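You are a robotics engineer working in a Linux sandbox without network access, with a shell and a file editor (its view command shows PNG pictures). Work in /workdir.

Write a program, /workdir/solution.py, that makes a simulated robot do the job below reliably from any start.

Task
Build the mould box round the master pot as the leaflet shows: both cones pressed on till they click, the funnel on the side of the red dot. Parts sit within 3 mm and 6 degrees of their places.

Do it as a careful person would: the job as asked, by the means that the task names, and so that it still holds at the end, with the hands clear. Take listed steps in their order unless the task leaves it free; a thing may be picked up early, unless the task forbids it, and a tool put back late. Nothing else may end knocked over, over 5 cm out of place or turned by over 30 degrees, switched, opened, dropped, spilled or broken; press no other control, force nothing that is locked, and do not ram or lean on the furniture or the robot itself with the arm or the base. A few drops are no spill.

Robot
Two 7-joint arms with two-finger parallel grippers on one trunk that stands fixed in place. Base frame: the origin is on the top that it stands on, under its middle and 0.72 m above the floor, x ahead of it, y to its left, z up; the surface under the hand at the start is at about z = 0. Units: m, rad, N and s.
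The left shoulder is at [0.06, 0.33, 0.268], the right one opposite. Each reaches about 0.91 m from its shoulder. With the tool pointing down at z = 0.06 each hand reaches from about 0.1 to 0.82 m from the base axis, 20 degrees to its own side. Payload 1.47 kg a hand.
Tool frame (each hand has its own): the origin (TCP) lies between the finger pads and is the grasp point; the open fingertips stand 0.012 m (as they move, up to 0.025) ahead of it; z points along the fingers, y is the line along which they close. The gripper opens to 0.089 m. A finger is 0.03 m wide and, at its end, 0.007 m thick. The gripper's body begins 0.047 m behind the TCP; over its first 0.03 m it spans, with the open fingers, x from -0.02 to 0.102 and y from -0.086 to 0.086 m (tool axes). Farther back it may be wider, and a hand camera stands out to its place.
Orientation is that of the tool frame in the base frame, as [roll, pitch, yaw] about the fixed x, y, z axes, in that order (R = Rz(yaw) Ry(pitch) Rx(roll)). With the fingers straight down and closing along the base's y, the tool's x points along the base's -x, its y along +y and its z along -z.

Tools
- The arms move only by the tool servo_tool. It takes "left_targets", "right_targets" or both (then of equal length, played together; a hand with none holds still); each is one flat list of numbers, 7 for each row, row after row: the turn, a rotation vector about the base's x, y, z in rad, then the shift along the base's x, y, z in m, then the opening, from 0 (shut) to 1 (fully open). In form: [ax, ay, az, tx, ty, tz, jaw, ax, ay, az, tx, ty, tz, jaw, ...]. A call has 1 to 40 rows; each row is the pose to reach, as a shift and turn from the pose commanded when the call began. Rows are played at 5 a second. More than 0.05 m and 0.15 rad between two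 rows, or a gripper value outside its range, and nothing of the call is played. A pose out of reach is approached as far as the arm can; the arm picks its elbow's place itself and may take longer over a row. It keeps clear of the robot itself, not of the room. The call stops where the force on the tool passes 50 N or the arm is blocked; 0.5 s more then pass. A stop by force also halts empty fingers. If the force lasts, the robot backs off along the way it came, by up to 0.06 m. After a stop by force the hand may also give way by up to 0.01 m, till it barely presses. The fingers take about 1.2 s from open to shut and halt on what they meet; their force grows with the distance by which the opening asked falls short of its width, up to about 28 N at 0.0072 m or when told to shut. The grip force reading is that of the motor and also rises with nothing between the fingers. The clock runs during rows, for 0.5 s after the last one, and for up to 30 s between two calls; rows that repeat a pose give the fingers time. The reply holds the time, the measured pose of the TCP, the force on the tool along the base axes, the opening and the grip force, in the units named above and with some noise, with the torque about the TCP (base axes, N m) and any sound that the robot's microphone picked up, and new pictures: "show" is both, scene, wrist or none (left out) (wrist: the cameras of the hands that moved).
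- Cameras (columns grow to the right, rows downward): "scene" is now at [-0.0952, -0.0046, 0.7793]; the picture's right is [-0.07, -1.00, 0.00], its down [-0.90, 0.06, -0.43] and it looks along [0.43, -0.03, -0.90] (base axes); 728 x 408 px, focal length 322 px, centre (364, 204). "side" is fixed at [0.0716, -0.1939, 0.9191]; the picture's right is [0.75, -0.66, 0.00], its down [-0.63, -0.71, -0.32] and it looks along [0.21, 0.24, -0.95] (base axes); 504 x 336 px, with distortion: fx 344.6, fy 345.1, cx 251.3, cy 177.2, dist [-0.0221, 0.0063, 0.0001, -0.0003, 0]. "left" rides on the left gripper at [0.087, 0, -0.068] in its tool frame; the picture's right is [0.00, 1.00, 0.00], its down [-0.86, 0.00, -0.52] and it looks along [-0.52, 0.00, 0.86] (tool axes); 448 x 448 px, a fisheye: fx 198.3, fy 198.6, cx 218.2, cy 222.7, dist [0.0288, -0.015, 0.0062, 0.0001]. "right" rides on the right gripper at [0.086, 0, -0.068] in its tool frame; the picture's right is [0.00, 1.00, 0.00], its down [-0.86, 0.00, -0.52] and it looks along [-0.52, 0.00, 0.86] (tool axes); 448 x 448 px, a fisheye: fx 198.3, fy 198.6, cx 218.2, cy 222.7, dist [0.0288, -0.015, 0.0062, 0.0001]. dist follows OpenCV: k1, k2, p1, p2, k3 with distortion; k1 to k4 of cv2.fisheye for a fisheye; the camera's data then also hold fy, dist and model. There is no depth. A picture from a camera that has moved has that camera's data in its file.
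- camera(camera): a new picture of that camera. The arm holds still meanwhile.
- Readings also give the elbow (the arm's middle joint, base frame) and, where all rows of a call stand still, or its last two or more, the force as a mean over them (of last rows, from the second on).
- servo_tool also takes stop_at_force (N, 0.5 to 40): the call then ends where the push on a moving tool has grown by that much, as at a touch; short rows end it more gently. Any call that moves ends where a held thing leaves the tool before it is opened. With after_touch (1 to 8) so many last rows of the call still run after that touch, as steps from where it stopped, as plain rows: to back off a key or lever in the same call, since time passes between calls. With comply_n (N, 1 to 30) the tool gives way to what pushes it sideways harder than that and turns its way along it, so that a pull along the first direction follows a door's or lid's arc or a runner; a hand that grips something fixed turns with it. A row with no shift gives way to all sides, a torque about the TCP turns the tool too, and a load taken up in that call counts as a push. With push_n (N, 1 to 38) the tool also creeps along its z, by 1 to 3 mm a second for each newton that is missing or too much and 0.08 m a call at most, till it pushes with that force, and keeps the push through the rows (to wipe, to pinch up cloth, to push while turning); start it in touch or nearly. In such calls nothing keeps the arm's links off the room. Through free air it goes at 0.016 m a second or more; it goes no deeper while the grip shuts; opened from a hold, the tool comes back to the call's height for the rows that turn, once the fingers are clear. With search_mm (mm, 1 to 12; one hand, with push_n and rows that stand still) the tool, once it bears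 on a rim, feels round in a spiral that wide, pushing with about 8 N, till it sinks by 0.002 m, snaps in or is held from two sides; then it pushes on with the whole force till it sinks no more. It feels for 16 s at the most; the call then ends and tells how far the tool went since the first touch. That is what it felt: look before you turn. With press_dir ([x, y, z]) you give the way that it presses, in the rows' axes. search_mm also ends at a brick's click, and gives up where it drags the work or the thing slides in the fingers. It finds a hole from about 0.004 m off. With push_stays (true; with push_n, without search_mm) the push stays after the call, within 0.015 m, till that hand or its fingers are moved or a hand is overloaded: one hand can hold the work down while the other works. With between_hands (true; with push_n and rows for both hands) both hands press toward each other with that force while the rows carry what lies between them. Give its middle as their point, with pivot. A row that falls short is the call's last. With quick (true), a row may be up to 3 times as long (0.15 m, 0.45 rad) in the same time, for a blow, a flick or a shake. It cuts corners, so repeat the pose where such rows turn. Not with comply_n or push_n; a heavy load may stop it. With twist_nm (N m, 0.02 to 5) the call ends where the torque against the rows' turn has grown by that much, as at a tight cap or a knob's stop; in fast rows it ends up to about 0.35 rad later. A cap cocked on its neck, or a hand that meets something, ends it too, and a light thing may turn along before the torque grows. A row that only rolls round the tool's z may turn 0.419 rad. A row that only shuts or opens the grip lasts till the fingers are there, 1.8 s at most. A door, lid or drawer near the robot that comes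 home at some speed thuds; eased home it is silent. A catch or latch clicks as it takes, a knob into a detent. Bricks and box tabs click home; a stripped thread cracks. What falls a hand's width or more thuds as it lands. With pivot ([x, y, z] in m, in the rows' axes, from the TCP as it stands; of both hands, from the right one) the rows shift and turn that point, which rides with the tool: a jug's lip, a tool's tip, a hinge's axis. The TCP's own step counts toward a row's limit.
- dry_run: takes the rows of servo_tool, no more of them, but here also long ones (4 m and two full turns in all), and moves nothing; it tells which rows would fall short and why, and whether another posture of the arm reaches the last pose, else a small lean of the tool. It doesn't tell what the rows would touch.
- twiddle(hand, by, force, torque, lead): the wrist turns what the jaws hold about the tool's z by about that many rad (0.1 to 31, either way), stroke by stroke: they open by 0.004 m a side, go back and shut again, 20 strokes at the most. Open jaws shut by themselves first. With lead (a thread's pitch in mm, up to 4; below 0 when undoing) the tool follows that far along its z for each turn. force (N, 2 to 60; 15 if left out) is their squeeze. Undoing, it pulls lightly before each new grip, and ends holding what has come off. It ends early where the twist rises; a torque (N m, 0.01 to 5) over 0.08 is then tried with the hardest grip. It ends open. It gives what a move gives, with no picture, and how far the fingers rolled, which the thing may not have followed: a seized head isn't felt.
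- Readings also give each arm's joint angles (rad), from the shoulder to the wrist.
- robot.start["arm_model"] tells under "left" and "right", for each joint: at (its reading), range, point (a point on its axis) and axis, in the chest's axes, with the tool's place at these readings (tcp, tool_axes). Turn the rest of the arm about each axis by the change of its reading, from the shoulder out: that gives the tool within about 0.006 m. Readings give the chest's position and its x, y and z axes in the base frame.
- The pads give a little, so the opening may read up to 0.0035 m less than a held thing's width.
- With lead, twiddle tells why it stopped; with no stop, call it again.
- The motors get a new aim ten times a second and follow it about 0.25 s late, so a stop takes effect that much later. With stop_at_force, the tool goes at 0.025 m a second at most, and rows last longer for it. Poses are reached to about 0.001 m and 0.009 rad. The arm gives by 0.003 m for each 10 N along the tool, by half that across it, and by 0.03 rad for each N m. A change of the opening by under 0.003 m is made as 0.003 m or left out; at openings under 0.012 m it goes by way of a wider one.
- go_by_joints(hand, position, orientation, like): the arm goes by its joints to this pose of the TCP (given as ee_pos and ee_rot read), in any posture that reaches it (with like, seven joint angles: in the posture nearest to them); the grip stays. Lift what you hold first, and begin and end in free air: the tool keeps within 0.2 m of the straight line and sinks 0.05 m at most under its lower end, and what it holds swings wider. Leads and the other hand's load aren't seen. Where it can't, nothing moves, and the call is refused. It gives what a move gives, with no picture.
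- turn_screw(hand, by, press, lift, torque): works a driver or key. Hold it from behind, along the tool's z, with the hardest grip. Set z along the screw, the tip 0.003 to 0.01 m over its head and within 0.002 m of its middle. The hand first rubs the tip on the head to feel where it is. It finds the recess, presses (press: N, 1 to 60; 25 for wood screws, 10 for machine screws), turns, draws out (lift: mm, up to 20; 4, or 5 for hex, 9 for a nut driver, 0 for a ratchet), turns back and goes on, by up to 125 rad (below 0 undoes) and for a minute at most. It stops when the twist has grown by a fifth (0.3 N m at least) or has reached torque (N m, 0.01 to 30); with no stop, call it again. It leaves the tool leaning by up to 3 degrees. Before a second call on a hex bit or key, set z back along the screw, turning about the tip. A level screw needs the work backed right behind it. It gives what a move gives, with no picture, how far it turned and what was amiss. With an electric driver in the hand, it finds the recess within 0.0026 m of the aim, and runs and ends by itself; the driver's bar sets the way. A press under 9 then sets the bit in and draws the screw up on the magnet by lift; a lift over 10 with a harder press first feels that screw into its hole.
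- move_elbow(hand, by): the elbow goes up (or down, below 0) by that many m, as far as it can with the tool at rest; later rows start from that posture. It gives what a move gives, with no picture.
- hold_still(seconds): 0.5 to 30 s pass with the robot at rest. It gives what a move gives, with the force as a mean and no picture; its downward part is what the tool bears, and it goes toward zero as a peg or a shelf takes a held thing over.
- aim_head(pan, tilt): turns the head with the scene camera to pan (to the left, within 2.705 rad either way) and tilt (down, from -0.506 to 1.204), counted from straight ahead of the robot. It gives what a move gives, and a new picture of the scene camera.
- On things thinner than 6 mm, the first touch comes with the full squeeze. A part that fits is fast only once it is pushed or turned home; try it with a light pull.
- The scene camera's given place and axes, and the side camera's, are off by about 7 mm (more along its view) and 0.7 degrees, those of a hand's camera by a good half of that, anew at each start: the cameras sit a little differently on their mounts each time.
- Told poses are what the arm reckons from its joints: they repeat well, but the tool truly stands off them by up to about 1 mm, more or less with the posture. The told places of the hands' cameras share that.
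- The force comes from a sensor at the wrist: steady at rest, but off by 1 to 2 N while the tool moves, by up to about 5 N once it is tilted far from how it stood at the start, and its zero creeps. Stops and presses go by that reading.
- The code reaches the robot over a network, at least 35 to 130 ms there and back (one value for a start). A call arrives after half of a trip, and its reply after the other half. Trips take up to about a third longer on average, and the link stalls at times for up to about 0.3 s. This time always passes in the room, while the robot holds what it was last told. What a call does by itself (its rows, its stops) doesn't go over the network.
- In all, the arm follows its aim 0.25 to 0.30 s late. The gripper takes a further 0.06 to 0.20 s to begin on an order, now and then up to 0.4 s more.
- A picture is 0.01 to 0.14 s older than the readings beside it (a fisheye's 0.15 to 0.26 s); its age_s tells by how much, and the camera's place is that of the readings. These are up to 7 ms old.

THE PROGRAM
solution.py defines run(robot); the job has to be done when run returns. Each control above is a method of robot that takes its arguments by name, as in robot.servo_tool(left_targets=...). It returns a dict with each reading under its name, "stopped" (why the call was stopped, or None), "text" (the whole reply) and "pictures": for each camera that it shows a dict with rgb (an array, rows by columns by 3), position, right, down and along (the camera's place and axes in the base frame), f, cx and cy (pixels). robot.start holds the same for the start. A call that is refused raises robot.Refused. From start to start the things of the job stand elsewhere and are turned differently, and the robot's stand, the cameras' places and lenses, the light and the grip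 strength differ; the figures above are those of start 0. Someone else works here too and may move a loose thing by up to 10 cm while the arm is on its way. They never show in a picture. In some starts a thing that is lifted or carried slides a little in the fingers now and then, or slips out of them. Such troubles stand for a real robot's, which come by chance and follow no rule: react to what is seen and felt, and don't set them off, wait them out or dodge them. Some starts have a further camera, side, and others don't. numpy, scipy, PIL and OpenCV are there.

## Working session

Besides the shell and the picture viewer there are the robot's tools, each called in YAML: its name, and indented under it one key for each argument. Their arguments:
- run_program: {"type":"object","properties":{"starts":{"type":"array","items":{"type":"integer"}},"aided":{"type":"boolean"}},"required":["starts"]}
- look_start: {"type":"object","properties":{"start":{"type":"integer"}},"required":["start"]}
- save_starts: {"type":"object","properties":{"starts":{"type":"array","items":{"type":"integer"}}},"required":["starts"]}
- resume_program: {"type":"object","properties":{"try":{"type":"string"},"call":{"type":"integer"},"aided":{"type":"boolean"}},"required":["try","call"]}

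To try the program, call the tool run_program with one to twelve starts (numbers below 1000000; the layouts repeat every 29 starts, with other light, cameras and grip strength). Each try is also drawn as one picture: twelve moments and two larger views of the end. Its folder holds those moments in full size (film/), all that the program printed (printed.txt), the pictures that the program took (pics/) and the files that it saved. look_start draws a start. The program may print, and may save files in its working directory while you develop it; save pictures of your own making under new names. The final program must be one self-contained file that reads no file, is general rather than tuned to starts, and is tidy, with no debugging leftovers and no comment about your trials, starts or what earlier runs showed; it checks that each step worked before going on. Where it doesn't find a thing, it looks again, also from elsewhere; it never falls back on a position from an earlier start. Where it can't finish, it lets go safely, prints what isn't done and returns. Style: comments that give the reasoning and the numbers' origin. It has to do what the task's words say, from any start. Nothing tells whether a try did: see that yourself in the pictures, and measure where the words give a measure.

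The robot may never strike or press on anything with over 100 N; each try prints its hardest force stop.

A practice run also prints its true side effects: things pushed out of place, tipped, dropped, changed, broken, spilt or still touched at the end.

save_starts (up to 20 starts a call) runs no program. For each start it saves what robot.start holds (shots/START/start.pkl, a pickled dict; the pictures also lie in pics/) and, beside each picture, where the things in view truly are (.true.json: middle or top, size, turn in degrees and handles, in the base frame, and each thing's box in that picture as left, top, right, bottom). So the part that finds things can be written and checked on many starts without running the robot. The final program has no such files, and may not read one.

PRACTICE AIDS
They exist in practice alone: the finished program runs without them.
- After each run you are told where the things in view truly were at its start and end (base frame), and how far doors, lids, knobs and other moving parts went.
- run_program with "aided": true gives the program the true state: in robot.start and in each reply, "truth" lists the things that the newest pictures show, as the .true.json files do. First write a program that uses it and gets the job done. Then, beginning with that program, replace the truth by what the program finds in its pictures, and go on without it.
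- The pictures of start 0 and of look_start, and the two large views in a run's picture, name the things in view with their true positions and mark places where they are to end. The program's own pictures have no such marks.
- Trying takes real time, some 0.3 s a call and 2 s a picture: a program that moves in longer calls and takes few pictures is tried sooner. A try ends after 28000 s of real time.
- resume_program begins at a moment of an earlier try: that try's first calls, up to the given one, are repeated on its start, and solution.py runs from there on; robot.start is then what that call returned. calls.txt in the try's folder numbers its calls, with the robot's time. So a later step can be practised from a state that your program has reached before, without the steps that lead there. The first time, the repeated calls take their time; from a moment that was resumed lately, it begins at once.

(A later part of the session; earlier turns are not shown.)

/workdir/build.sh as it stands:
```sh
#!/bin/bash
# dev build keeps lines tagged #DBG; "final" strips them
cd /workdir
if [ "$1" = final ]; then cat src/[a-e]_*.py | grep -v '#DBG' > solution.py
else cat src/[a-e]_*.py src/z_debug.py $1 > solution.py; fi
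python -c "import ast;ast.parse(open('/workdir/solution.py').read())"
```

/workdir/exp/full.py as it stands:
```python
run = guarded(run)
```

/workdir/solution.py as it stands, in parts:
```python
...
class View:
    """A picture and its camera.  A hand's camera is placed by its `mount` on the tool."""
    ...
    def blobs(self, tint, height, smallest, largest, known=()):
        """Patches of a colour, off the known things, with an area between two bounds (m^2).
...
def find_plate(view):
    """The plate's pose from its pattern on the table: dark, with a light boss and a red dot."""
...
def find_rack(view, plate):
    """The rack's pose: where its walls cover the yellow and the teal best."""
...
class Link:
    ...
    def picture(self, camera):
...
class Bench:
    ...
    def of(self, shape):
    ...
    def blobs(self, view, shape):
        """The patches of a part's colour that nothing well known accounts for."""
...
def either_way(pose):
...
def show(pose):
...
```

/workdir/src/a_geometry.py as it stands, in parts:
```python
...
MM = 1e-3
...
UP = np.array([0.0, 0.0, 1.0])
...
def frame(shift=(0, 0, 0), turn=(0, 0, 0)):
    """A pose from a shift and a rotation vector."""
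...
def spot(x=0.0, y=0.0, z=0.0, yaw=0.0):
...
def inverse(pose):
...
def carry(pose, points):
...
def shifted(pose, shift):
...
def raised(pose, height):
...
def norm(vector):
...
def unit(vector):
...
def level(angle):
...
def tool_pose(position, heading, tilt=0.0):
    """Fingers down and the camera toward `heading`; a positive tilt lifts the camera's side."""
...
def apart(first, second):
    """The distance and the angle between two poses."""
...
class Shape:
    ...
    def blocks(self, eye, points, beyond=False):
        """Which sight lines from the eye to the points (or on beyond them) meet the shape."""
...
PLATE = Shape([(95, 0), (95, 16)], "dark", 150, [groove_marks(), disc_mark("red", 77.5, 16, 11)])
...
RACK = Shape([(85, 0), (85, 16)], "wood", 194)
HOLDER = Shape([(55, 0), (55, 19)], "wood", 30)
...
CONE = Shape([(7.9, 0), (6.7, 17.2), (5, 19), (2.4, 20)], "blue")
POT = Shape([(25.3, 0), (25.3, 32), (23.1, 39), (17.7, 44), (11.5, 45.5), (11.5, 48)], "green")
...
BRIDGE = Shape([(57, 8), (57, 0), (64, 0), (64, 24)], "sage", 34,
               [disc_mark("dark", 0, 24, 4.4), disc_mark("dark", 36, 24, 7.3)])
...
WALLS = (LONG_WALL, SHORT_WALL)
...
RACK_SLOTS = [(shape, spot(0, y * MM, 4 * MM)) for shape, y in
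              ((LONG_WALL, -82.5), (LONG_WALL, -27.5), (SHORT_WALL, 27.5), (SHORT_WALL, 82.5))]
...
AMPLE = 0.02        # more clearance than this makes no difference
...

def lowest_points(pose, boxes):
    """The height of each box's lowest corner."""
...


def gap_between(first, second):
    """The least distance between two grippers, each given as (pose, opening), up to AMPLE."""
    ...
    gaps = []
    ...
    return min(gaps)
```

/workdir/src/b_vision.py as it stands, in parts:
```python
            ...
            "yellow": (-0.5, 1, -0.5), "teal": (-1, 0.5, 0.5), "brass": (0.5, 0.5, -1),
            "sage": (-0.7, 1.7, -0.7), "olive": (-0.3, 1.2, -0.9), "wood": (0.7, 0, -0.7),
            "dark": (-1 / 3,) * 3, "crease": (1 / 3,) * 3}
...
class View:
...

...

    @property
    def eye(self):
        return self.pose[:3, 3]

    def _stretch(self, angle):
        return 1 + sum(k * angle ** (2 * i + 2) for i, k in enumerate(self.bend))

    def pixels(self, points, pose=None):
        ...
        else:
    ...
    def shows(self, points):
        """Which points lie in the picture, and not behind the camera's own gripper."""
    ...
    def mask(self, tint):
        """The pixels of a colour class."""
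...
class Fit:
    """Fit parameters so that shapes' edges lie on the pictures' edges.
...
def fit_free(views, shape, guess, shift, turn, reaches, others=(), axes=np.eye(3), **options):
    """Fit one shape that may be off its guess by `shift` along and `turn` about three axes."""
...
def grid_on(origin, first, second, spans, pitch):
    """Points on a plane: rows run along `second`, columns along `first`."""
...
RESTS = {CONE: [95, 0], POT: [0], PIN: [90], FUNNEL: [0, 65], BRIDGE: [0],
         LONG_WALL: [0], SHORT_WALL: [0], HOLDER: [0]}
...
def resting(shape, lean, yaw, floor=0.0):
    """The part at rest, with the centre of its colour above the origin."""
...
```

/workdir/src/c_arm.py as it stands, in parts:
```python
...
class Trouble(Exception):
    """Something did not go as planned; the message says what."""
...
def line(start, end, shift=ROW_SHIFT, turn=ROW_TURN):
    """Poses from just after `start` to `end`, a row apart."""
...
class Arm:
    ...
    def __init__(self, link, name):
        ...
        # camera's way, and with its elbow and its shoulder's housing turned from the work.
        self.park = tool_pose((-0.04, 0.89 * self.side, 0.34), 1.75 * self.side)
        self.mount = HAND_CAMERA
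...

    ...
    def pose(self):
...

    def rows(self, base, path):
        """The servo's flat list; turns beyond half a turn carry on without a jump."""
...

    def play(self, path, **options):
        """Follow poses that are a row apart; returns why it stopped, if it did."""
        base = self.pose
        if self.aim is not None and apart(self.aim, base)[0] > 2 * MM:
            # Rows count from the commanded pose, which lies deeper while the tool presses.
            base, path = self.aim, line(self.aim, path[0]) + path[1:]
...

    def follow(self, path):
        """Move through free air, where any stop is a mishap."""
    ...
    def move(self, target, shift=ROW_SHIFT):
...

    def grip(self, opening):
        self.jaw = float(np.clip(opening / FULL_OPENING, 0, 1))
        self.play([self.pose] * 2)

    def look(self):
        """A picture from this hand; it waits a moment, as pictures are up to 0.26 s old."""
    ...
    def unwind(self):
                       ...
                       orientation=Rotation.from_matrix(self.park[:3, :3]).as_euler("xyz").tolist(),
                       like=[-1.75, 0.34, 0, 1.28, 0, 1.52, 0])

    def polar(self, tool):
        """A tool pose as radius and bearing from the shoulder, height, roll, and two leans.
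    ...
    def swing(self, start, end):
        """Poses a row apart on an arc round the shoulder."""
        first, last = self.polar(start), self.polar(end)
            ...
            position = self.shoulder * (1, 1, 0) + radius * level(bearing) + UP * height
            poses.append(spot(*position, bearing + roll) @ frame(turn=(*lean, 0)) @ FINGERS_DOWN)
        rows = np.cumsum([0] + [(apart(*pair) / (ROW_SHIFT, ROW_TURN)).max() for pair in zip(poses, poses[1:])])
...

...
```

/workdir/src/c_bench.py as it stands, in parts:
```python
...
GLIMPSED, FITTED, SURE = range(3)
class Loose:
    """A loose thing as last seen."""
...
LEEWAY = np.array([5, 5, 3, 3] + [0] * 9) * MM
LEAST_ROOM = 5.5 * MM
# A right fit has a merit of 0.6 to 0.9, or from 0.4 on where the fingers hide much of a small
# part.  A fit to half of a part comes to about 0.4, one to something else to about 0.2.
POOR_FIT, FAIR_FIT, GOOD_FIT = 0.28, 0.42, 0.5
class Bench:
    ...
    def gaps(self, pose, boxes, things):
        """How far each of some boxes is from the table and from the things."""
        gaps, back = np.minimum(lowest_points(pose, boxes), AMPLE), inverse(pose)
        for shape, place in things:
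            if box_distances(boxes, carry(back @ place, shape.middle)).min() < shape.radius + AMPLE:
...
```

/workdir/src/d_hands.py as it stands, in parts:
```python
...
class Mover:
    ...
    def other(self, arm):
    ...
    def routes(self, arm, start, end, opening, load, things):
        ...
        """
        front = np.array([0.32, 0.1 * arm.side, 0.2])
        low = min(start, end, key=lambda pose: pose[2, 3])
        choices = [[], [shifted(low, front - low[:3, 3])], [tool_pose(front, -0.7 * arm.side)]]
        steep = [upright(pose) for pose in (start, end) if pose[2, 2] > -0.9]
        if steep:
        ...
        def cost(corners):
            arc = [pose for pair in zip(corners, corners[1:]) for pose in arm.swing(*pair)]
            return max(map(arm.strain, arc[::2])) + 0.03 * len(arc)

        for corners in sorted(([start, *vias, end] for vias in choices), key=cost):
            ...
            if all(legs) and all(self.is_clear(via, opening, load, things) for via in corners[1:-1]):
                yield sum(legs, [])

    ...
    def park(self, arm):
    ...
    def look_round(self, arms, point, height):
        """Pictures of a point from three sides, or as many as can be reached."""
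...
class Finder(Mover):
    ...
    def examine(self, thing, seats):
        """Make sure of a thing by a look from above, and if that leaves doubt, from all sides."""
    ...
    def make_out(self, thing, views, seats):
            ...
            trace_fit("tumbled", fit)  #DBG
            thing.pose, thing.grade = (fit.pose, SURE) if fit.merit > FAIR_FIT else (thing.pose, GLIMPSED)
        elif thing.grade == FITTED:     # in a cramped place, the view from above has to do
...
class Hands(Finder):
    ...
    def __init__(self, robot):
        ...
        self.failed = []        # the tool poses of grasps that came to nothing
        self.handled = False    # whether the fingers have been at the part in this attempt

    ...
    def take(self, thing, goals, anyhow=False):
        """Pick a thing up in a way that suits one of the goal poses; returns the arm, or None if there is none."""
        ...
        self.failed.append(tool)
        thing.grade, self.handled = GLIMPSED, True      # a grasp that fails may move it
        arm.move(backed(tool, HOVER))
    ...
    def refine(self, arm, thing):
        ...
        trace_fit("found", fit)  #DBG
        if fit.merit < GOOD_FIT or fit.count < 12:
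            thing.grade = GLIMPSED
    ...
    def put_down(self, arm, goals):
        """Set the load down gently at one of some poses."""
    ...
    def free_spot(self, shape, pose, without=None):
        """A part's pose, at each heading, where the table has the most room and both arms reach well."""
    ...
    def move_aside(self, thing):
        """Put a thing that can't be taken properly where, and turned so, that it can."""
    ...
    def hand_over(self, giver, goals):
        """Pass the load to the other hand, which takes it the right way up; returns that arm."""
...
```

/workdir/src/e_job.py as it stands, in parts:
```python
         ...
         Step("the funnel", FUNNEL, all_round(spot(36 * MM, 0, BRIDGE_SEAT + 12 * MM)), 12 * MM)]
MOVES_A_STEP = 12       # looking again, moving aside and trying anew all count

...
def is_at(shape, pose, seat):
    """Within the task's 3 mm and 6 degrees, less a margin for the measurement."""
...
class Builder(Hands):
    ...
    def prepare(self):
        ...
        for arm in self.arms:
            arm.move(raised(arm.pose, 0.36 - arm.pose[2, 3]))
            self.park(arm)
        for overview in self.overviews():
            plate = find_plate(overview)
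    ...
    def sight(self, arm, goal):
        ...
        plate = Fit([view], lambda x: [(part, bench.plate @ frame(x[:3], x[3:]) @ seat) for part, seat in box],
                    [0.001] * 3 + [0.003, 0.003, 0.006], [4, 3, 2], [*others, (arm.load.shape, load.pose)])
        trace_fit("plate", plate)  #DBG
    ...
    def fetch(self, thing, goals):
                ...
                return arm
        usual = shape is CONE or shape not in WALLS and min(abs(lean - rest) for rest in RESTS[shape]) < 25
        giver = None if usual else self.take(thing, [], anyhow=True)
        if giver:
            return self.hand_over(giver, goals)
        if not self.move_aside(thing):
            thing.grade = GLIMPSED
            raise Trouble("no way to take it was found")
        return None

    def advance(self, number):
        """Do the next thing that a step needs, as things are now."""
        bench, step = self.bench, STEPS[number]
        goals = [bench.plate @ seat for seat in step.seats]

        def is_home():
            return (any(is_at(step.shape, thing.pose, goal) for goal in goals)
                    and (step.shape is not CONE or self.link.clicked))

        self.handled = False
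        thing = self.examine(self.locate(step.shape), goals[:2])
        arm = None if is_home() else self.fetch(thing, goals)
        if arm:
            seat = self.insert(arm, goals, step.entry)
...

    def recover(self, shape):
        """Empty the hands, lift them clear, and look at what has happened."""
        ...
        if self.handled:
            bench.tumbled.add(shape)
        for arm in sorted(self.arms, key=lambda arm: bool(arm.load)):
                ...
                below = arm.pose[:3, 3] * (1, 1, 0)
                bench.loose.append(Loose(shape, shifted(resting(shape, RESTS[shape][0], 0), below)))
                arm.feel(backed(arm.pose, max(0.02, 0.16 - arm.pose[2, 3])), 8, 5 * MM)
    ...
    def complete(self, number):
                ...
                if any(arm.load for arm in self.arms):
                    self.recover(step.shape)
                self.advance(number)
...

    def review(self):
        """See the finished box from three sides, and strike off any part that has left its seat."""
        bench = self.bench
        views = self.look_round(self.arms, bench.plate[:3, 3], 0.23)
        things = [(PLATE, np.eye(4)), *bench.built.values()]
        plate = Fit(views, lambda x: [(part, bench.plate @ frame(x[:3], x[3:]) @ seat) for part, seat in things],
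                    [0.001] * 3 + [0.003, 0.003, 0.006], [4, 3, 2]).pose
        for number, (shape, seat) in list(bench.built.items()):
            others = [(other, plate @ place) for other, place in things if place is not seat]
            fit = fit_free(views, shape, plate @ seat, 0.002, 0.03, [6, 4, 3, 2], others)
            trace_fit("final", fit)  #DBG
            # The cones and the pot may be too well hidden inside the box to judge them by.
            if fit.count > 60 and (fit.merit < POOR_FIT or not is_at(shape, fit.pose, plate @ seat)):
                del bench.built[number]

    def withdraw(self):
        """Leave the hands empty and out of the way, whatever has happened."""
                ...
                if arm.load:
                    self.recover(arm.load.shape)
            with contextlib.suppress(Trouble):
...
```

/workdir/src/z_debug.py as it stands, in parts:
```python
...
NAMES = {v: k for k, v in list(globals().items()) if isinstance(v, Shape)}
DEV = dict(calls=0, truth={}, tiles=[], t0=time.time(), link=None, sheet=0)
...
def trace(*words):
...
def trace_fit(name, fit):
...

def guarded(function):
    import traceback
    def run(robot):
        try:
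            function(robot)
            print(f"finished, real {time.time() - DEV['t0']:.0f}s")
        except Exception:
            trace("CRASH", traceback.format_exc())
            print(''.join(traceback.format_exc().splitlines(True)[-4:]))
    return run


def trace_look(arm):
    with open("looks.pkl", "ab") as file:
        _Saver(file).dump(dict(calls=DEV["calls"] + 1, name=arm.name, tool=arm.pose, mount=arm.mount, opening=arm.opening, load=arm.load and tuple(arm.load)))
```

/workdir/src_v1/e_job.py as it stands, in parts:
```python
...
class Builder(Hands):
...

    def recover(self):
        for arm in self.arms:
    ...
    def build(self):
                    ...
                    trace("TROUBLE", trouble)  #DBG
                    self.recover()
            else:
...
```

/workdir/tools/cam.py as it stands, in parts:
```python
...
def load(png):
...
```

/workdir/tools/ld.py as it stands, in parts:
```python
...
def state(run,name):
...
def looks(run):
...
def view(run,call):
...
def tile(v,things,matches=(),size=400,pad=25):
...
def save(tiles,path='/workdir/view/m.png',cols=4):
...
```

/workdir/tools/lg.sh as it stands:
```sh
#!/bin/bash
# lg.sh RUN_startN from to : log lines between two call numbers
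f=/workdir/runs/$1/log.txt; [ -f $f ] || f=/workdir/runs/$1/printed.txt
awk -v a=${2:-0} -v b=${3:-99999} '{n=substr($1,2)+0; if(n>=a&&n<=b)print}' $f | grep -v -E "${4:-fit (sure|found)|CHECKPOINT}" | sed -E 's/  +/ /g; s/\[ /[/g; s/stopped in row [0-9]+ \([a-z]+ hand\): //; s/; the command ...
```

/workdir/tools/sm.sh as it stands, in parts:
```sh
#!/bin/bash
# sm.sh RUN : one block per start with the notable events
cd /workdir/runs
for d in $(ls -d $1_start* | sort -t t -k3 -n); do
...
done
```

```bash
cd /workdir && cat > tools/edit.py <<'EOF'
def sub(path, old, new):
    path = '/workdir/src/' + path
    s = open(path).read()
    assert s.count(old) == 1, (path, s.count(old), old)
    open(path, 'w').write(s.replace(old, new))
def span(path, first, last, new):
    path = '/workdir/src/' + path
    s = open(path).read()
    assert s.count(first) == 1, (path, s.count(first), first)
    a = s.index(first); b = s.index(last, a) if last else len(s)
    open(path, 'w').write(s[:a] + new + s[b:])
EOF
python - <<'EOF'
from tools.edit import *
sub('b_vision.py', '"olive": (-0.3, 1.2, -0.9)', '"olive": (0, 1.2, -1.2)')
# room wall
span('a_geometry.py', 'def lowest_points(', 'def gap_between', '''def lowest_points(pose, boxes, axis=UP):
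    """The height of each box's lowest corner, or its like along another axis."""
    return axis @ pose[:3, 3] + (boxes * (axis @ pose[:3, :3])).min(1).sum(1)


''')
sub('c_bench.py', '''        """How far each of some boxes is from the table and from the things."""
        gaps, back = np.minimum(lowest_points(pose, boxes), AMPLE), inverse(pose)
''', '''        """How far each of some boxes is from the table, the room's wall and the things."""
        gaps, back = np.minimum(lowest_points(pose, boxes), AMPLE), inverse(pose)
        if self.plate is not None:
            gaps = np.minimum(gaps, self.plate[0, 3] + SILL + lowest_points(pose, boxes, level(np.pi)))
''')
sub('c_bench.py', 'LEAST_ROOM = 5.5 * MM\n', 'LEAST_ROOM = 5.5 * MM\nSILL = 0.37             # the room\'s wall is 0.42 m behind the plate\'s middle; its sill juts out\n')
sub('c_arm.py', 'tool_pose((-0.04, 0.89 * self.side, 0.34), 1.75 * self.side)', 'tool_pose((-0.03, 0.84 * self.side, 0.34), 1.75 * self.side)')
sub('c_arm.py', '''"""Poses a row apart on an arc round the shoulder."""''', '''"""Poses a row apart on an arc round the shoulder, flattened toward the room's wall."""''')
sub('c_arm.py', '''            poses.append(spot(*position''', '''            position[0] = min(position[0], max(start[0, 3], end[0, 3], 0.42))
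            poses.append(spot(*position''')
sub('e_job.py', '''            arm.move(raised(arm.pose, 0.36 - arm.pose[2, 3]))
            self.park(arm)
''', '''            # Nothing is known yet, so the hand first comes up and in toward its shoulder.
            drawn_in = arm.shoulder + 0.35 * level(arm.polar(arm.pose)[1]) + UP * 0.09
            risen = raised(arm.pose, drawn_in[2] - arm.pose[2, 3])
            arm.follow(line(arm.pose, risen) + line(risen, shifted(risen, drawn_in - risen[:3, 3])))
            self.park(arm)
''')
# grip
span('c_arm.py', '    def rows(self, base, path):', '    def rows(self, base, path):', '''    @property
    def is_pressing(self):
        return self.aim is not None and apart(self.aim, self.pose)[0] > 2 * MM

''')
sub('c_arm.py', '        if self.aim is not None and apart(self.aim, base)[0] > 2 * MM:\n', '        if self.is_pressing:\n')
sub('c_arm.py', '''    def grip(self, opening):
''', '''    def grip(self, opening):
        """Open or shut.  Pressure is taken off first, or the freed tool would spring ahead."""
        if self.is_pressing:
            self.play([self.pose] * 2)
''')
# review
span('e_job.py', '    def review(self):', '    def withdraw', '''    def review(self):
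        """See the finished box from three sides, and strike off any part that has left its seat."""
        bench = self.bench
        views = self.look_round(self.arms, bench.plate[:3, 3], 0.23)
        things = [(PLATE, np.eye(4)), *bench.built.values()]
        plate = Fit(views, lambda x: [(part, bench.plate @ frame(x[:3], x[3:]) @ seat) for part, seat in things],
                    PLATE_DOUBT, [4, 3, 2]).pose
        for number, (shape, seat) in list(bench.built.items()):
            if views and shape not in (CONE, POT):      # these are boxed in, and hardly seen
                others = [(other, plate @ place) for other, place in things if place is not seat]
                fit = fit_free(views, shape, plate @ seat, 0.002, 0.03, [6, 4, 3, 2], others)
                trace_fit("final", fit)  #DBG
                if fit.merit < POOR_FIT or not is_at(shape, fit.pose, plate @ seat):
                    del bench.built[number]

''')
sub('e_job.py', "[0.001] * 3 + [0.003, 0.003, 0.006], [4, 3, 2], [*others", "PLATE_DOUBT, [4, 3, 2], [*others")
sub('e_job.py', "MOVES_A_STEP = 12 ", "PLATE_DOUBT = [0.001] * 3 + [0.003, 0.003, 0.006]       # how far off the arm may place it\nMOVES_A_STEP = 12 ")
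# thresholds
sub('d_hands.py', "(fit.pose, SURE) if fit.merit > FAIR_FIT", "(fit.pose, SURE) if fit.merit > POOR_FIT")
sub('d_hands.py', "if fit.merit < GOOD_FIT or fit.count < 12:", "if fit.merit < FAIR_FIT or fit.count < 12:")
# handled = shape
sub('d_hands.py', "self.handled = False    # whether the fingers have been at the part in this attempt", "self.handled = None     # the shape that the fingers have been at in this attempt")
sub('d_hands.py', "GLIMPSED, True      # a grasp", "GLIMPSED, thing.shape       # a grasp")
sub('e_job.py', "self.handled = False", "self.handled = None")
sub('e_job.py', "def recover(self, shape):", "def recover(self):")
sub('e_job.py', "bench.tumbled.add(shape)", "bench.tumbled.add(self.handled)")
sub('e_job.py', "Loose(shape, shifted(resting(shape, RESTS[shape][0], 0), below))", "Loose(load.shape, shifted(resting(load.shape, RESTS[load.shape][0], 0), below))")
s=open('/workdir/src/e_job.py').read().replace("self.recover(step.shape)","self.recover()").replace("self.recover(arm.load.shape)","self.recover()")
open('/workdir/src/e_job.py','w').write(s)
# fetch
span('e_job.py', '        usual = shape is CONE or', '    def advance', '''        usual = shape is CONE or shape not in WALLS and min(abs(lean - rest) for rest in RESTS[shape]) < 25
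        giver = None if usual else self.take(thing, [], anyhow=True)
        if giver:
            taker = self.hand_over(giver, goals)
            # Which end of the bridge has the funnel's hole only shows well from above.
            return self.put_down(taker, self.free_spot(shape, np.eye(4))) if shape is BRIDGE else taker
        if not self.move_aside(thing):
            thing.grade = GLIMPSED
            self.clear_round(thing)
        return None

    def clear_round(self, thing):
        """Move away the nearest of the kit's parts that may keep the fingers from a thing."""
        def gap(other):
            return norm(other.centre - thing.centre) - other.shape.radius - thing.shape.radius

        others = [other for other in self.bench.loose
                  if other is not thing and other.shape not in (HOLDER, *WALLS) and gap(other) < 0.06]
        if not others or not self.move_aside(self.examine(min(others, key=gap), [])):
            raise Trouble("no way to take it was found")

''')
# routes: low hubs with a load
span('d_hands.py', '        front = np.array([0.32', '        steep = [', '''        low, high = sorted((start, end), key=lambda pose: pose[2, 3])
        choices = [[]]
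        for height in [high[2, 3] + 0.02, 0.2] if load and high[2, 3] < 0.16 else [0.2]:
            front = np.array([0.32, 0.1 * arm.side, height])
            choices += [[shifted(low, front - low[:3, 3])], [tool_pose(front, -0.7 * arm.side)]]
''')
sub('d_hands.py', '''            return max(map(arm.strain, arc[::2])) + 0.03 * len(arc)
''', '''            height = max(corner[2, 3] for corner in corners) if load else 0     # a load may fall
            return max(map(arm.strain, arc[::2])) + 0.03 * len(arc) + 15 * height
''')
sub('d_hands.py', '''                yield sum(legs, [])''', '''                if load and load.width: trace(f"   route vias {len(corners) - 2} rows {sum(map(len, legs))} top {max(pose[2, 3] for pose in sum(legs, [])):.3f}")  #DBG
                yield sum(legs, [])''')
EOF
sed -i 's/like=\[-1.75, 0.34, 0, 1.28, 0, 1.52, 0\]/like=[-1.75, 0.2, 0, 1.1, 0, 1.5, 0]/' src/c_arm.py; ./build.sh exp/full.py; grep -h "unwind" runs/025*/log.txt | cut -c1-100 | head -30
```

```text
[8 23s] unwind right [ 0.728 -0.48  -2.189  1.278 -0.382  1.569  0.23 ]
[4 11s] unwind left [ 0.782 -0.459 -2.272  1.265 -0.344  1.567  0.204]
[4 11s] unwind left [-0.981  0.574 -1.168  1.267  0.525  1.616 -0.3  ]
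[9 25s] unwind right [-0.967  0.6   -1.213  1.264  0.562  1.632 -0.325]
[273 415s] unwind right [ 0.576 -0.969 -1.419  1.206 -1.035  1.895  0.527]
[383 499s] unwind right [ 0.604 -0.613 -1.906  1.26  -0.576  1.641  0.33 ]
[4 12s] unwind left [-0.988  0.581 -1.168  1.255  0.531  1.625 -0.305]
[9 25s] unwind right [-0.958  0.616 -1.243  1.26   0.585  1.644 -0.335]
[82 198s] unwind right [-2.534  1.079  1.864  1.196 -1.182  1.993  0.571]
[446 715s] unwind left [-2.56   0.983  1.737  1.201 -1.047  1.909  0.534]
[542 795s] unwind left [-2.578  0.803  1.508  1.225 -0.82   1.768  0.449]
```

```bash
cd /workdir && python - <<'EOF'
from tools.edit import *
span('z_debug.py', 'def guarded(function):', 'def trace_look', '''def guarded(function):
    import traceback, collections
    spent = collections.Counter()

    class Timed:
        def __init__(self, robot):
            self.robot = robot

        def __getattr__(self, name):
            thing = getattr(self.robot, name)
            if name in ("start", "Refused"):
                return thing

            def call(**arguments):
                t = time.time()
                try:
                    return thing(**arguments)
                finally:
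                    spent[name] += time.time() - t
                    spent["n_" + name] += 1
            return call

    def run(robot):
        try:
            function(Timed(robot))
            print(f"finished, real {time.time() - DEV['t0']:.0f}s")
        except Exception:
            trace("CRASH", traceback.format_exc())
            print(''.join(traceback.format_exc().splitlines(True)[-4:]))
        trace("SPENT", {k: round(v) for k, v in spent.items()}, f"cpu {time.process_time():.0f} real {time.time() - DEV['t0']:.0f}")
    return run


''')
EOF
./build.sh exp/full.py
```

```text
(no output)
```

run_program:
  starts: [2,4,23,18]
  aided: true

```text
start 2: the program ran to its end; ended at 933 s after 507 calls; force stops 0; side effects: none; picture: runs/028_start2/film.png
truly, at the start (base frame, m): master pot middle [0.425, -0.204, 0.024], turned -12.0 degrees; long wall middle [0.207, 0.265, 0.046], turned -90.0 degrees; short wall middle [0.317, 0.265, 0.046], turned -90.0 degrees; long wall middle [0.262, 0.265, 0.046], turned -90.0 degrees; short wall middle [0.372, 0.265, 0.046], turned -90.0 degrees; pouring bridge middle [0.142, -0.195, 0.012], turned -127.0 degrees; weight pin middle [0.396, -0.111, 0.01], turned 91.0 degrees; small funnel middle [0.183, 0.017, 0.021], turned -52.0 degrees; register cone middle [0.217, -0.074, 0.007], turned -37.0 degrees; register cone middle [0.147, 0.123, 0.007], turned -149.0 degrees; mould box leaflet middle [0.574, 0.092, 0.128], turned -87.0 degrees
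truly, at the end (base frame, m): master pot middle [0.287, 0.051, 0.04], turned 25.0 degrees; long wall middle [0.243, 0.05, 0.046], turned 90.0 degrees; short wall middle [0.287, -0.003, 0.046], turned 180.0 degrees; long wall middle [0.331, 0.05, 0.046], turned -90.0 degrees; short wall middle [0.287, 0.103, 0.046], turned 0.0 degrees; pouring bridge middle [0.288, 0.051, 0.084], turned -90.0 degrees; weight pin middle [0.288, 0.051, 0.094], turned -167.0 degrees; small funnel middle [0.288, 0.015, 0.104], turned -98.0 degrees; register cone middle [0.314, 0.014, 0.026], turned -47.0 degrees; register cone middle [0.26, 0.086, 0.026], turned -42.0 degrees; spiral plate middle [0.246, -0.848, 0.013], turned -100.0 degrees
The mould box is built.
finished, real 928s

start 4: the program ran to its end; ended at 1096 s after 649 calls; force stops 0; side effects: none; picture: runs/028_start4/film.png
truly, at the start (base frame, m): master pot middle [0.45, -0.01, 0.024], turned 166.0 degrees; long wall middle [0.257, 0.265, 0.046], turned -90.0 degrees; short wall middle [0.367, 0.265, 0.046], turned -90.0 degrees; long wall middle [0.312, 0.265, 0.046], turned -90.0 degrees; short wall middle [0.422, 0.265, 0.046], turned -90.0 degrees; pouring bridge middle [0.357, -0.143, 0.012], turned 16.0 degrees; weight pin middle [0.115, -0.237, 0.01], turned -119.0 degrees; small funnel middle [0.087, -0.061, 0.021], turned 163.0 degrees; register cone middle [0.453, -0.134, 0.007], turned -30.0 degrees; register cone middle [0.493, -0.194, 0.007], turned 11.0 degrees; mould box leaflet middle [0.604, 0.153, 0.128], turned -91.0 degrees
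truly, at the end (base frame, m): master pot middle [0.337, 0.051, 0.04], turned 174.0 degrees; long wall middle [0.293, 0.05, 0.046], turned -90.0 degrees; short wall middle [0.337, -0.003, 0.046], turned -180.0 degrees; long wall middle [0.381, 0.05, 0.046], turned -90.0 degrees; short wall middle [0.337, 0.103, 0.046], turned 0.0 degrees; pouring bridge middle [0.338, 0.049, 0.084], turned -90.0 degrees; weight pin middle [0.338, 0.049, 0.094], turned -151.0 degrees; small funnel middle [0.338, 0.014, 0.104], turned 134.0 degrees; register cone middle [0.364, 0.014, 0.026], turned 113.0 degrees; register cone middle [0.31, 0.086, 0.026], turned -19.0 degrees
Not in place: the first short wall.
finished, real 1081s

start 23: the program ran to its end; ended at 57 s after 23 calls; force stops 0; side effects: none; picture: runs/028_start23/film.png
truly, at the start (base frame, m): master pot middle [0.011, 0.108, 0.024], turned -166.0 degrees; long wall middle [0.157, 0.315, 0.046], turned -90.0 degrees; short wall middle [0.267, 0.315, 0.046], turned -90.0 degrees; long wall middle [0.212, 0.315, 0.046], turned -90.0 degrees; short wall middle [0.322, 0.315, 0.046], turned -90.0 degrees; pouring bridge middle [0.403, -0.134, 0.012], turned 50.0 degrees; weight pin middle [0.234, -0.046, 0.01], turned -55.0 degrees; small funnel middle [0.343, -0.244, 0.021], turned 148.0 degrees; register cone middle [0.332, -0.03, 0.007], turned 59.0 degrees; register cone middle [0.083, 0.224, 0.007], turned -74.0 degrees; mould box leaflet middle [0.477, 0.177, 0.128], turned -91.0 degrees
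truly, at the end (base frame, m): master pot middle [0.011, 0.108, 0.024], turned -166.0 degrees; long wall middle [0.157, 0.315, 0.046], turned -90.0 degrees; short wall middle [0.267, 0.315, 0.046], turned -90.0 degrees; long wall middle [0.212, 0.315, 0.046], turned -90.0 degrees; short wall middle [0.322, 0.315, 0.046], turned -90.0 degrees; pouring bridge middle [0.403, -0.134, 0.012], turned 50.0 degrees; weight pin middle [0.234, -0.046, 0.01], turned -55.0 degrees; small funnel middle [0.343, -0.244, 0.021], turned 148.0 degrees; register cone middle [0.332, -0.03, 0.007], turned 59.0 degrees; register cone middle [0.083, 0.224, 0.007], turned -74.0 degrees; spiral plate middle [0.196, -0.798, 0.013], turned -100.0 degrees; votive lid middle [0.24, 0.92, 0.015], turned -70.0 degrees
Stopped at the plate and the rack of walls were not found.
Not in place: the first cone, the second cone, the pot, the first long wall, the second long wall, the first short wall, the second short wall, the bridge, the weight pin, the funnel.
finished, real 72s

start 18: the program ran to its end; ended at 2320 s after 1697 calls; force stops 2, the hardest at 50 N; side effects: none; picture: runs/028_start18/film.png
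truly, at the start (base frame, m): master pot middle [0.177, -0.315, 0.024], turned -86.0 degrees; long wall middle [0.157, 0.265, 0.046], turned -90.0 degrees; short wall middle [0.267, 0.265, 0.046], turned -90.0 degrees; long wall middle [0.212, 0.265, 0.046], turned -90.0 degrees; short wall middle [0.322, 0.265, 0.046], turned -90.0 degrees; pouring bridge middle [0.315, -0.211, 0.012], turned -122.0 degrees; weight pin middle [0.344, 0.06, 0.01], turned 57.0 degrees; small funnel middle [0.072, 0.081, 0.021], turned -9.0 degrees; register cone middle [0.094, 0.213, 0.007], turned 165.0 degrees; register cone middle [0.094, 0.013, 0.007], turned -163.0 degrees; mould box leaflet middle [0.531, 0.079, 0.128], turned -88.0 degrees
truly, at the end (base frame, m): master pot middle [0.237, 0.05, 0.04], turned 32.0 degrees; long wall middle [0.193, 0.05, 0.046], turned -90.0 degrees; short wall middle [0.237, -0.003, 0.046], turned -180.0 degrees; long wall middle [0.281, 0.05, 0.046], turned -90.0 degrees; short wall middle [0.237, 0.103, 0.046], turned -180.0 degrees; pouring bridge middle [0.238, 0.05, 0.084], turned 90.0 degrees; weight pin middle [0.238, 0.051, 0.094], turned 75.0 degrees; small funnel middle [0.26, -0.314, 0.014], turned -85.0 degrees; register cone middle [0.21, 0.086, 0.026], turned -34.0 degrees; register cone middle [0.264, 0.014, 0.026], turned -38.0 degrees; spiral plate middle [0.196, -0.848, 0.013], turned -100.0 degrees
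Stopped at the funnel: the right arm did not get there (stopped in row 2 (right hand): the force on the tool passed its limit at 50 N (the readings are from after the stop); the commanded pose is now the measured one).
Not in place: the funnel.
finished, real 2441s
```

```bash
cd /workdir; grep -h SPENT runs/028*/log.txt; N=14 W=150 tools/sm.sh 028; grep "fit final" runs/028_start4/log.txt | cut -d']' -f2- | sed -E 's/  +/ /g' | head -4; ls runs/028_start23/pics | head -30
```

```text
[1697 2320s] SPENT {'servo_tool': 2011, 'n_servo_tool': 1298, 'dry_run': 125, 'n_dry_run': 179, 'go_by_joints': 10, 'n_go_by_joints': 4, 'camera': 161, 'n_camera': 216} cpu 138 real 2441
[507 933s] SPENT {'servo_tool': 769, 'n_servo_tool': 357, 'dry_run': 58, 'n_dry_run': 84, 'go_by_joints': 14, 'n_go_by_joints': 7, 'camera': 51, 'n_camera': 59} cpu 38 real 928
[23 57s] SPENT {'servo_tool': 54, 'n_servo_tool': 11, 'dry_run': 4, 'n_dry_run': 6, 'go_by_joints': 3, 'n_go_by_joints': 1, 'camera': 3, 'n_camera': 3, 'aim_head': 5, 'n_aim_head': 2} cpu 4 real 72
[649 1096s] SPENT {'servo_tool': 870, 'n_servo_tool': 460, 'dry_run': 66, 'n_dry_run': 100, 'go_by_joints': 13, 'n_go_by_joints': 6, 'camera': 69, 'n_camera': 83} cpu 65 real 1081
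## 028_start2: 10 built, [507 933s] dry-fails 9 depth-tries 13
 : [4 12s] unwind left [-0.742 0.302 -1.196 1.548 0.283 1.485 -0.195]
 : [9 25s] unwind right [-0.73 0.314 -1.218 1.545 0.298 1.487 -0.204]
 first cone: [85 213s] unwind right [-2.836 0.41 1.368 1.538 -0.4 1.522 0.283]
 second cone: [153 342s] unwind right [-2.829 0.426 1.375 1.531 -0.417 1.531 0.297]
 first short wall: [302 558s] unwind right [-2.859 0.689 1.637 1.508 -0.695 1.662 0.475]
 bridge: [370 673s] unwind right [-2.78 0.323 1.243 1.548 -0.307 1.487 0.215]
 weight pin: [412 750s] unwind left [-2.826 0.831 1.747 1.485 -0.829 1.761 0.55 ]
## 028_start4: 10 built, [649 1096s] dry-fails 0 depth-tries 14
 : [4 12s] unwind left [-0.747 0.3 -1.189 1.548 0.283 1.484 -0.194]
 : [9 25s] unwind right [-0.723 0.337 -1.243 1.534 0.321 1.503 -0.223]
 first cone: [96 223s] TROUBLE it slipped
 first cone: [110 249s] unwind right [-2.854 0.716 1.656 1.504 -0.719 1.676 0.492]
 first cone: [123 281s] tumbled: [0.39 0.51 0.6 0.33 0.54 0.35 0.59 0.36] [365 33 25] h127 t-85
 first cone: [123 281s] fit tumbled: x [0.2 -0.1 1. -2. -1.6 0.6] swell -0.0 merit 0.70 n 145
 first cone: [123 281s] no plan: refused 0
 second cone: [221 442s] TROUBLE it slipped
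 second cone: [244 471s] tumbled: [0.27 0.3 0.55 0.42 0.65 0.52 0.37 0.55] [354 -99 9] h147 t-85
 second cone: [244 471s] fit tumbled: x [0.3 0.1 0.7 -1.4 -1.9 -2.2] swell -0.3 merit 0.85 n 148
 second cone: [244 471s] no plan: refused 0
 second short wall: [440 726s] unwind right [-0.74 0.316 -1.206 1.539 0.297 1.492 -0.199]
 weight pin: [511 842s] no plan: refused 0
 weight pin: [539 905s] unwind left [-2.791 0.937 1.831 1.473 -0.937 1.84 0.604]
## 028_start18: 9 built, [1697 2320s] dry-fails 16 depth-tries 207
 : [4 11s] unwind left [0.456 -0.279 -2.032 1.536 -0.248 1.485 0.182]
 first cone: [48 117s] no plan: refused 0
 second cone: [138 259s] no plan: refused 2
 pot: [217 378s] unwind right [-0.691 0.367 -1.302 1.538 0.36 1.51 -0.246]
 pot: [242 416s] TROUBLE the right arm did not get there (stopped in row 24 (right hand): the arm was blocked (arm near the robot's body); the command
 first long wall: [291 476s] fit SLID: x [0.3 0.4 0.1 3.3 -26.4 -2.2 4.9] swell 0.1 merit 0.63 n 103
 second long wall: [306 497s] unwind right [-2.805 0.89 1.792 1.478 -0.894 1.805 0.583]
 funnel: [477 742s] unwind left [-2.313 1.581 2.578 1.443 -1.792 2.56 0.757]
 funnel: [601 882s] TROUBLE it would not go in
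 funnel: [628 928s] tumbled: [0.79 0.74 0.73 0.8 ] [338.1 -131.2 0.5] yaw4.0 lean0.4
 funnel: [628 928s] fit tumbled: x [-0.1 0.1 0.5 0.5 7.4 -0. ] swell -0.3 merit 0.92 n 240
 funnel: [744 1049s] TROUBLE it would not go in
 funnel: [774 1109s] tumbled: [0.69 0.68 0.71 0.58] [339.6 -129.8 0.5] yaw6.1 lean0.4
 funnel: [774 1109s] fit tumbled: x [0. 0.2 0.5 6.7 2.9 -0. ] swell -0.3 merit 0.87 n 240
## 028_start23: 0 built, [23 57s] dry-fails 0 depth-tries 0
 : [7 19s] unwind right [-0.801 0.272 -1.11 1.543 0.246 1.478 -0.169]
 fit final: x [ -0.4 0.5 0.4 -12.1 -4. -4.1] swell -0.3 merit 0.65 n 179
 fit final: x [ -0.3 0.2 -0.9 -10.2 -5.6 1.7] swell -0.2 merit 0.70 n 177
 fit final: x [ 0.2 -3.6 0.4 -92.4 -4.4 -8.8] swell -0.2 merit 0.60 n 145
 fit final: x [-0.2 0.6 -0.8 9.2 -6.4 -5.2] swell -0.0 merit 0.63 n 149
000_left.json
000_left.png
000_right.json
000_right.png
000_scene.json
000_scene.png
000_side.json
000_side.png
012_scene.json
012_scene.png
013_scene.json
013_scene.png
014_scene.json
014_scene.png
019_left.json
019_left.png
027_right.json
027_right.png
```

```bash
cd /workdir && X="fit plate|CHECKPOINT|dry:|picks|reply: stopped in row.*as much as|route"; grep -n "===== the bridge" runs/028_start18/log.txt; W=170 tools/lg.sh 028_start18 385 425 "$X"; grep BRIDGE runs/028_start18/log.txt | sed -E 's/^(\[[0-9]+).*(BRIDGE[^|;]*).*/\1 \2/' | head -12; W=170 tools/lg.sh 028_start18 1660 1700 "$X|held" | tail -12; python tools/mont.py view/m.png 2 0.9 runs/028_start23/pics/012_scene.png runs/028_start23/pics/019_left.png
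```

```text
183:[414 653s] ===== the bridge
[388 614s] fit held: x [0.1 -0.3 2.7 -1.1 -6.7 2.2 0. ] swell -0.2 merit 0.87 n 99
[391 616s] fit held: x [0.8 -0.2 2.4 -1.8 2.5 2.2 0. ] swell -0.3 merit 0.84 n 99
[393 622s] DEPTH SHORT_WALL 3 N [-0.3 -0.1 11.3]
[394 624s] DEPTH SHORT_WALL 10 N [-0.3 -0.5 10.9]
[397 627s] fit held: x [0.1 -0.3 2.7 -0.4 -6.3 2.1 0. ] swell -0.2 merit 0.85 n 99
[401 635s] DEPTH SHORT_WALL 3 N [0.9 -0.4 12.4]
[402 636s] DEPTH SHORT_WALL 10 N [0.9 -0.6 12.4]
[405 639s] fit held: x [0.1 -0.2 2.7 -2.3 -6.5 1.9 0. ] swell -0.2 merit 0.86 n 99
[409 649s] DEPTH SHORT_WALL 3 N [0.3 0.1 1.8]
[414 653s] fit seated: x [-0.8 0.1 -0.2 -0.5 -2.2 -1. ] swell 0.2 merit 0.80 n 99
[414 653s] ===== the bridge
[416 653s] plan left cost 2.6 pick [315 -211 31] h58 t0 open 50 place [237 50 103] h-90 t0 refused 0
[420 664s] fit found: x [-0.3 0.2 -0. -0. 0. 4.3] swell 0.1 merit 0.63 n 134
[40 BRIDGE[ 316 -214] l0 y-122 g1 e[ 1 -3  0] 
[69 BRIDGE[ 315 -211] l0 y58 g2 e[0 0 0] 
[439 BRIDGE 3 N [ 0.1 -0.3  0.6]
[1660 2240s] plan right cost 0.7 pick [340 -129 51] h-53 t-0 open 56 place [237 14 135] h-60 t0 refused 0
[1663 2248s] fit found: x [0.1 -0. -0. -0. -0. -0.1] swell -0.3 merit 0.86 n 62
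[1670 2258s] gripped 39.6 of 40; off [-0.2 -0.2 -0.4] F [0.9 0.2 0.4]
[1673 2261s] TROUBLE it slipped
[1676 2264s] map FUNNEL[238 12] l0 y0 g0 ; all: FH
[1682 2284s] reply: the force on the tool passed its limit at 50 N (the readings are from after the stop){}
[1682 2284s] TROUBLE the right arm did not get there (the force on the tool passed its limit at 50 N (the readings are from after the stop)
[1685 2287s] map FUNNEL[255 -297] l0 y83 g0 ; all: FFH
[1691 2307s] reply: the force on the tool passed its limit at 50 N (the readings are from after the stop){}
[1691 2307s] TROUBLE the right arm did not get there (the force on the tool passed its limit at 50 N (the readings are from after the stop)
[1694 2310s] map FUNNEL[255 -296] l0 y83 g0 ; all: FFH
[1697 2320s] SPENT {'servo_tool': 2011, 'n_servo_tool': 1298, 'dry_run': 125, 'n_dry_run': 179, 'go_by_joints': 10, 'n_go_by_joints': 4, 'camera': 161, 'n_camera': 216} c
```

View /workdir/view/m.png

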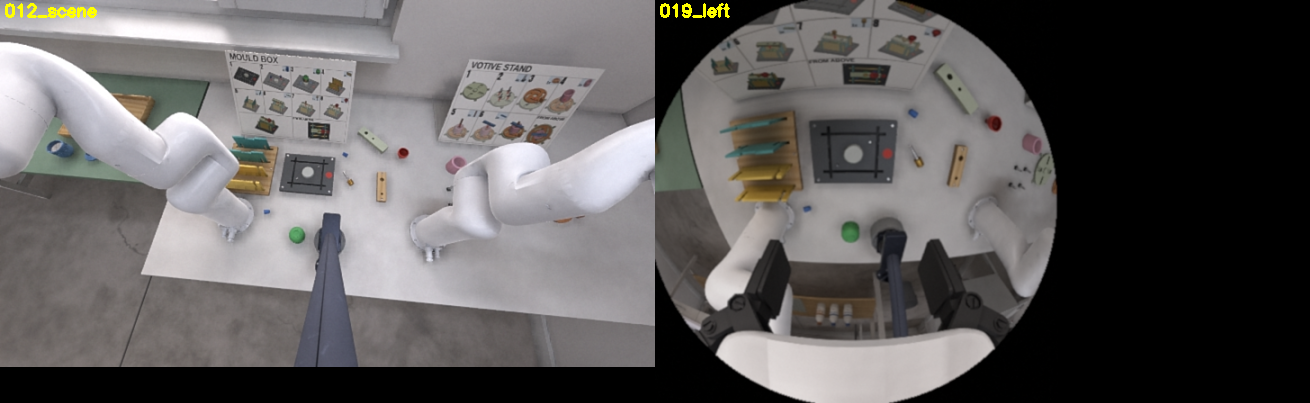

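```bash
cd /workdir && cat > /tmp/t2.py <<'EOF'
from tools.ld import *
import solution
real=solution.best_match; best=[0]
def bm(i,t):
    r=real(i,t); best[0]=max(best[0],r[0]); return r
solution.best_match=bm
for n in ('012_scene','013_scene','014_scene','019_left','027_right'):
    v=View(picture(f'runs/028_start23/pics/{n}.png')); best[0]=0
    p=find_plate(v); print(n,round(best[0],2),show(p),end=' ')
    print(p is not None and show(find_rack(v,p)), [ (np.round(b.mean(0),2),len(b)) for b in v.blobs('teal',0.06,5e-4,300e-4)])
run='028_start18'; L=looks(run); print([c for c in L if c<=69])
v=view(run,69); b=state(run,'built1'); th=b.of(BRIDGE)[0]
T=[]
for p in either_way(th.pose):
    f=fit_free([v],BRIDGE,p,(0.01,0.01,0),(0,0,0.3),[3,2]); print(show(f.pose),f.merit,f.count); T.append(tile(v,[(BRIDGE,f.pose)],f.matches))
save(T)
EOF
python /tmp/t2.py
```

```text
012_scene 0.89 [226. 112.   0.] yaw-90.0 lean0.0 None [(array([0.31, 0.33, 0.06]), 298), (array([0.27, 0.32, 0.06]), 62)]
013_scene 0.9 [230. 112.   0.] yaw-90.0 lean0.0 None [(array([0.31, 0.33, 0.06]), 289), (array([0.27, 0.32, 0.06]), 87)]
014_scene 0.91 [226. 112.   0.] yaw-90.0 lean0.0 None [(array([0.31, 0.32, 0.06]), 248), (array([0.26, 0.32, 0.06]), 63)]
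019_left 0.88 [234. 100.   0.] yaw-90.0 lean0.0 None [(array([0.26, 0.31, 0.06]), 360)]
027_right 0.89 [242. 104.   0.] yaw-90.0 lean0.0 None []
[14, 20, 24, 32, 36, 40, 48, 53, 69]
[ 314.6 -211.2    0. ] yaw57.5 lean0.0 0.7602956325572217 133
[ 314.6 -211.2    0. ] yaw-122.4 lean0.0 0.9354301970809754 133
```

View /workdir/view/m.png

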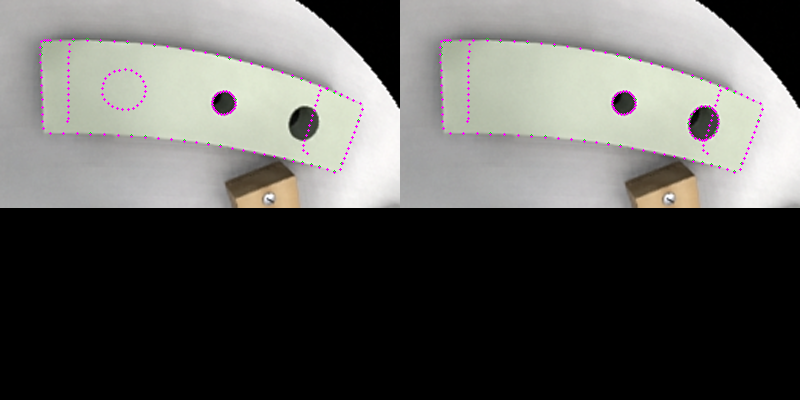

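```bash
cd /workdir && cat > /tmp/t3.py <<'EOF'
from tools.ld import *
T=[]
for n,box in (('012_scene',(220,130,330,240)),('019_left',(60,110,190,240))):
    v=View(picture(f'runs/028_start23/pics/{n}.png'))
    im=bgr(v); m=im.copy(); m[v.mask('teal')]=(255,0,0); m[v.mask('yellow')]=(0,0,255)
    for a in (im,m): T.append(cv2.resize(a[box[1]:box[3],box[0]:box[2]],(330,330),interpolation=cv2.INTER_NEAREST))
    face = grid_on((0, 0, 0), level(0), UP, ((-0.058, 0.06), (0.045, 0.085)), 0.0128).reshape(-1, 3)
    rack=spot(0.2395,0.315,0,-np.pi/2)
    for sh,slot in RACK_SLOTS:
        P=carry(rack@slot,face); px=v.pixels(P).astype(int)
        print(n,NAMES[sh],np.round(v.mask(sh.tint)[px[:,1],px[:,0]].mean(),2),np.round(np.median(v._hsv[:,px[:,1],px[:,0]],axis=1),2))
save(T)
EOF
python /tmp/t3.py
```

```text
012_scene LONG_WALL 0.22 [ 42.58   0.49 177.56]
012_scene LONG_WALL 0.12 [ 41.64   0.48 178.51]
012_scene SHORT_WALL 0.25 [136.71   0.26 133.56]
012_scene SHORT_WALL 0.35 [176.8    0.19 142.32]
019_left LONG_WALL 0.45 [ 41.02   0.67 177.51]
019_left LONG_WALL 0.92 [ 43.04   0.63 160.52]
019_left SHORT_WALL 0.8 [171.38   0.35 112.81]
019_left SHORT_WALL 0.22 [167.82   0.24 133.17]
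```

View /workdir/view/m.png

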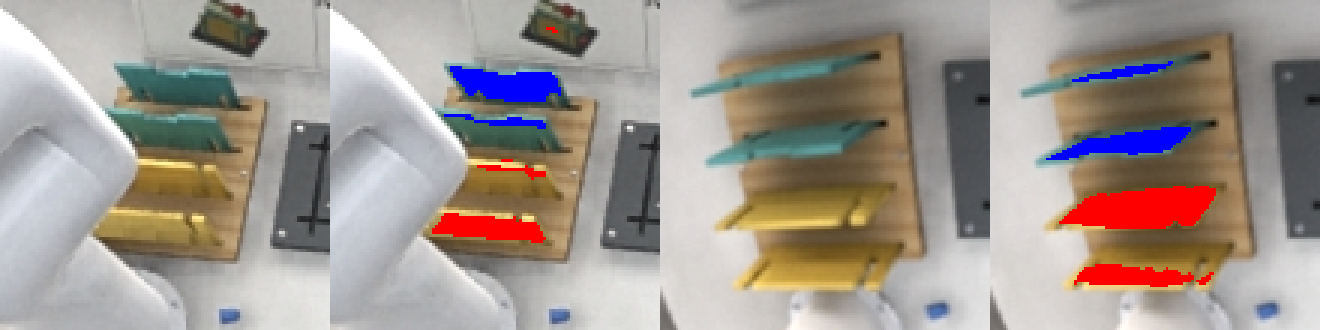

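```bash
cd /workdir && cat > /tmp/t4.py <<'EOF'
from tools.ld import *
import collections
S_=collections.defaultdict(list)
for d in sorted(glob.glob('runs/018_*')+glob.glob('runs/025_*')+glob.glob('runs/028_*')):
    run=os.path.basename(d)
    if not os.path.exists(d+'/state_prepared.pkl'): continue
    b=state(run,'prepared'); L=looks(run)
    for c in list(L)[:6]:
        v=view(run,c); v.mask('teal')
        things=b.things()
        for sh,pose in things:
            if sh in WALLS:
                P=grid_on((0,0,0),level(0),UP,((-0.034,0.035),(0.02,0.07)),0.008).reshape(-1,3)
                if abs(carry(inverse(pose),v.eye)[1])<0.04: continue
            elif sh is RACK: P=np.array([[x,y,0.016] for x in np.linspace(-.07,.07,10) for y in (-.055,0,.055)])
            elif sh is POT and [t for t in b.of(POT)][0].grade>0: P=np.array([[.015*np.cos(a),.015*np.sin(a),0.04] for a in range(12)])
            elif sh is HOLDER and [t for t in b.of(HOLDER)][0].grade>0: P=np.array([[x,y,0.019] for x in (-.045,.045,0) for y in (-.008,.008)])
            else: continue
            P=carry(pose,P); ok=v.shows(P)
            for o,p in things:
                if p is not pose: ok&=~o.blocks(carry(inverse(p),v.eye),carry(inverse(p),P+unit(v.eye-P)*0.003))
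            px=v.pixels(P[ok]).round().astype(int)
            S_[NAMES[sh]].append(v._hsv[:,px[:,1],px[:,0]].T)
for k,v in S_.items():
    a=np.vstack(v); print(k,len(a),'hue',np.round(np.percentile(a[:,0],[3,10,25,50,75,90,97])),'sat',np.round(np.percentile(a[:,1],[3,10,25,50,75,90,97]),2))
EOF
python /tmp/t4.py
```

```text
RACK 1263 hue [32. 33. 34. 35. 36. 38. 40.] sat [0.24 0.3  0.33 0.36 0.39 0.41 0.44]
LONG_WALL 2902 hue [40. 41. 43. 44. 46. 48. 49.] sat [0.36 0.5  0.53 0.57 0.61 0.66 0.7 ]
SHORT_WALL 1915 hue [108. 140. 155. 174. 177. 179. 183.] sat [0.18 0.22 0.27 0.38 0.43 0.46 0.49]
HOLDER 194 hue [31. 33. 34. 35. 36. 36. 37.] sat [0.06 0.13 0.24 0.33 0.36 0.38 0.4 ]
POT 555 hue [127. 128. 129. 130. 131. 132. 132.] sat [0.31 0.41 0.44 0.45 0.46 0.47 0.48]
```

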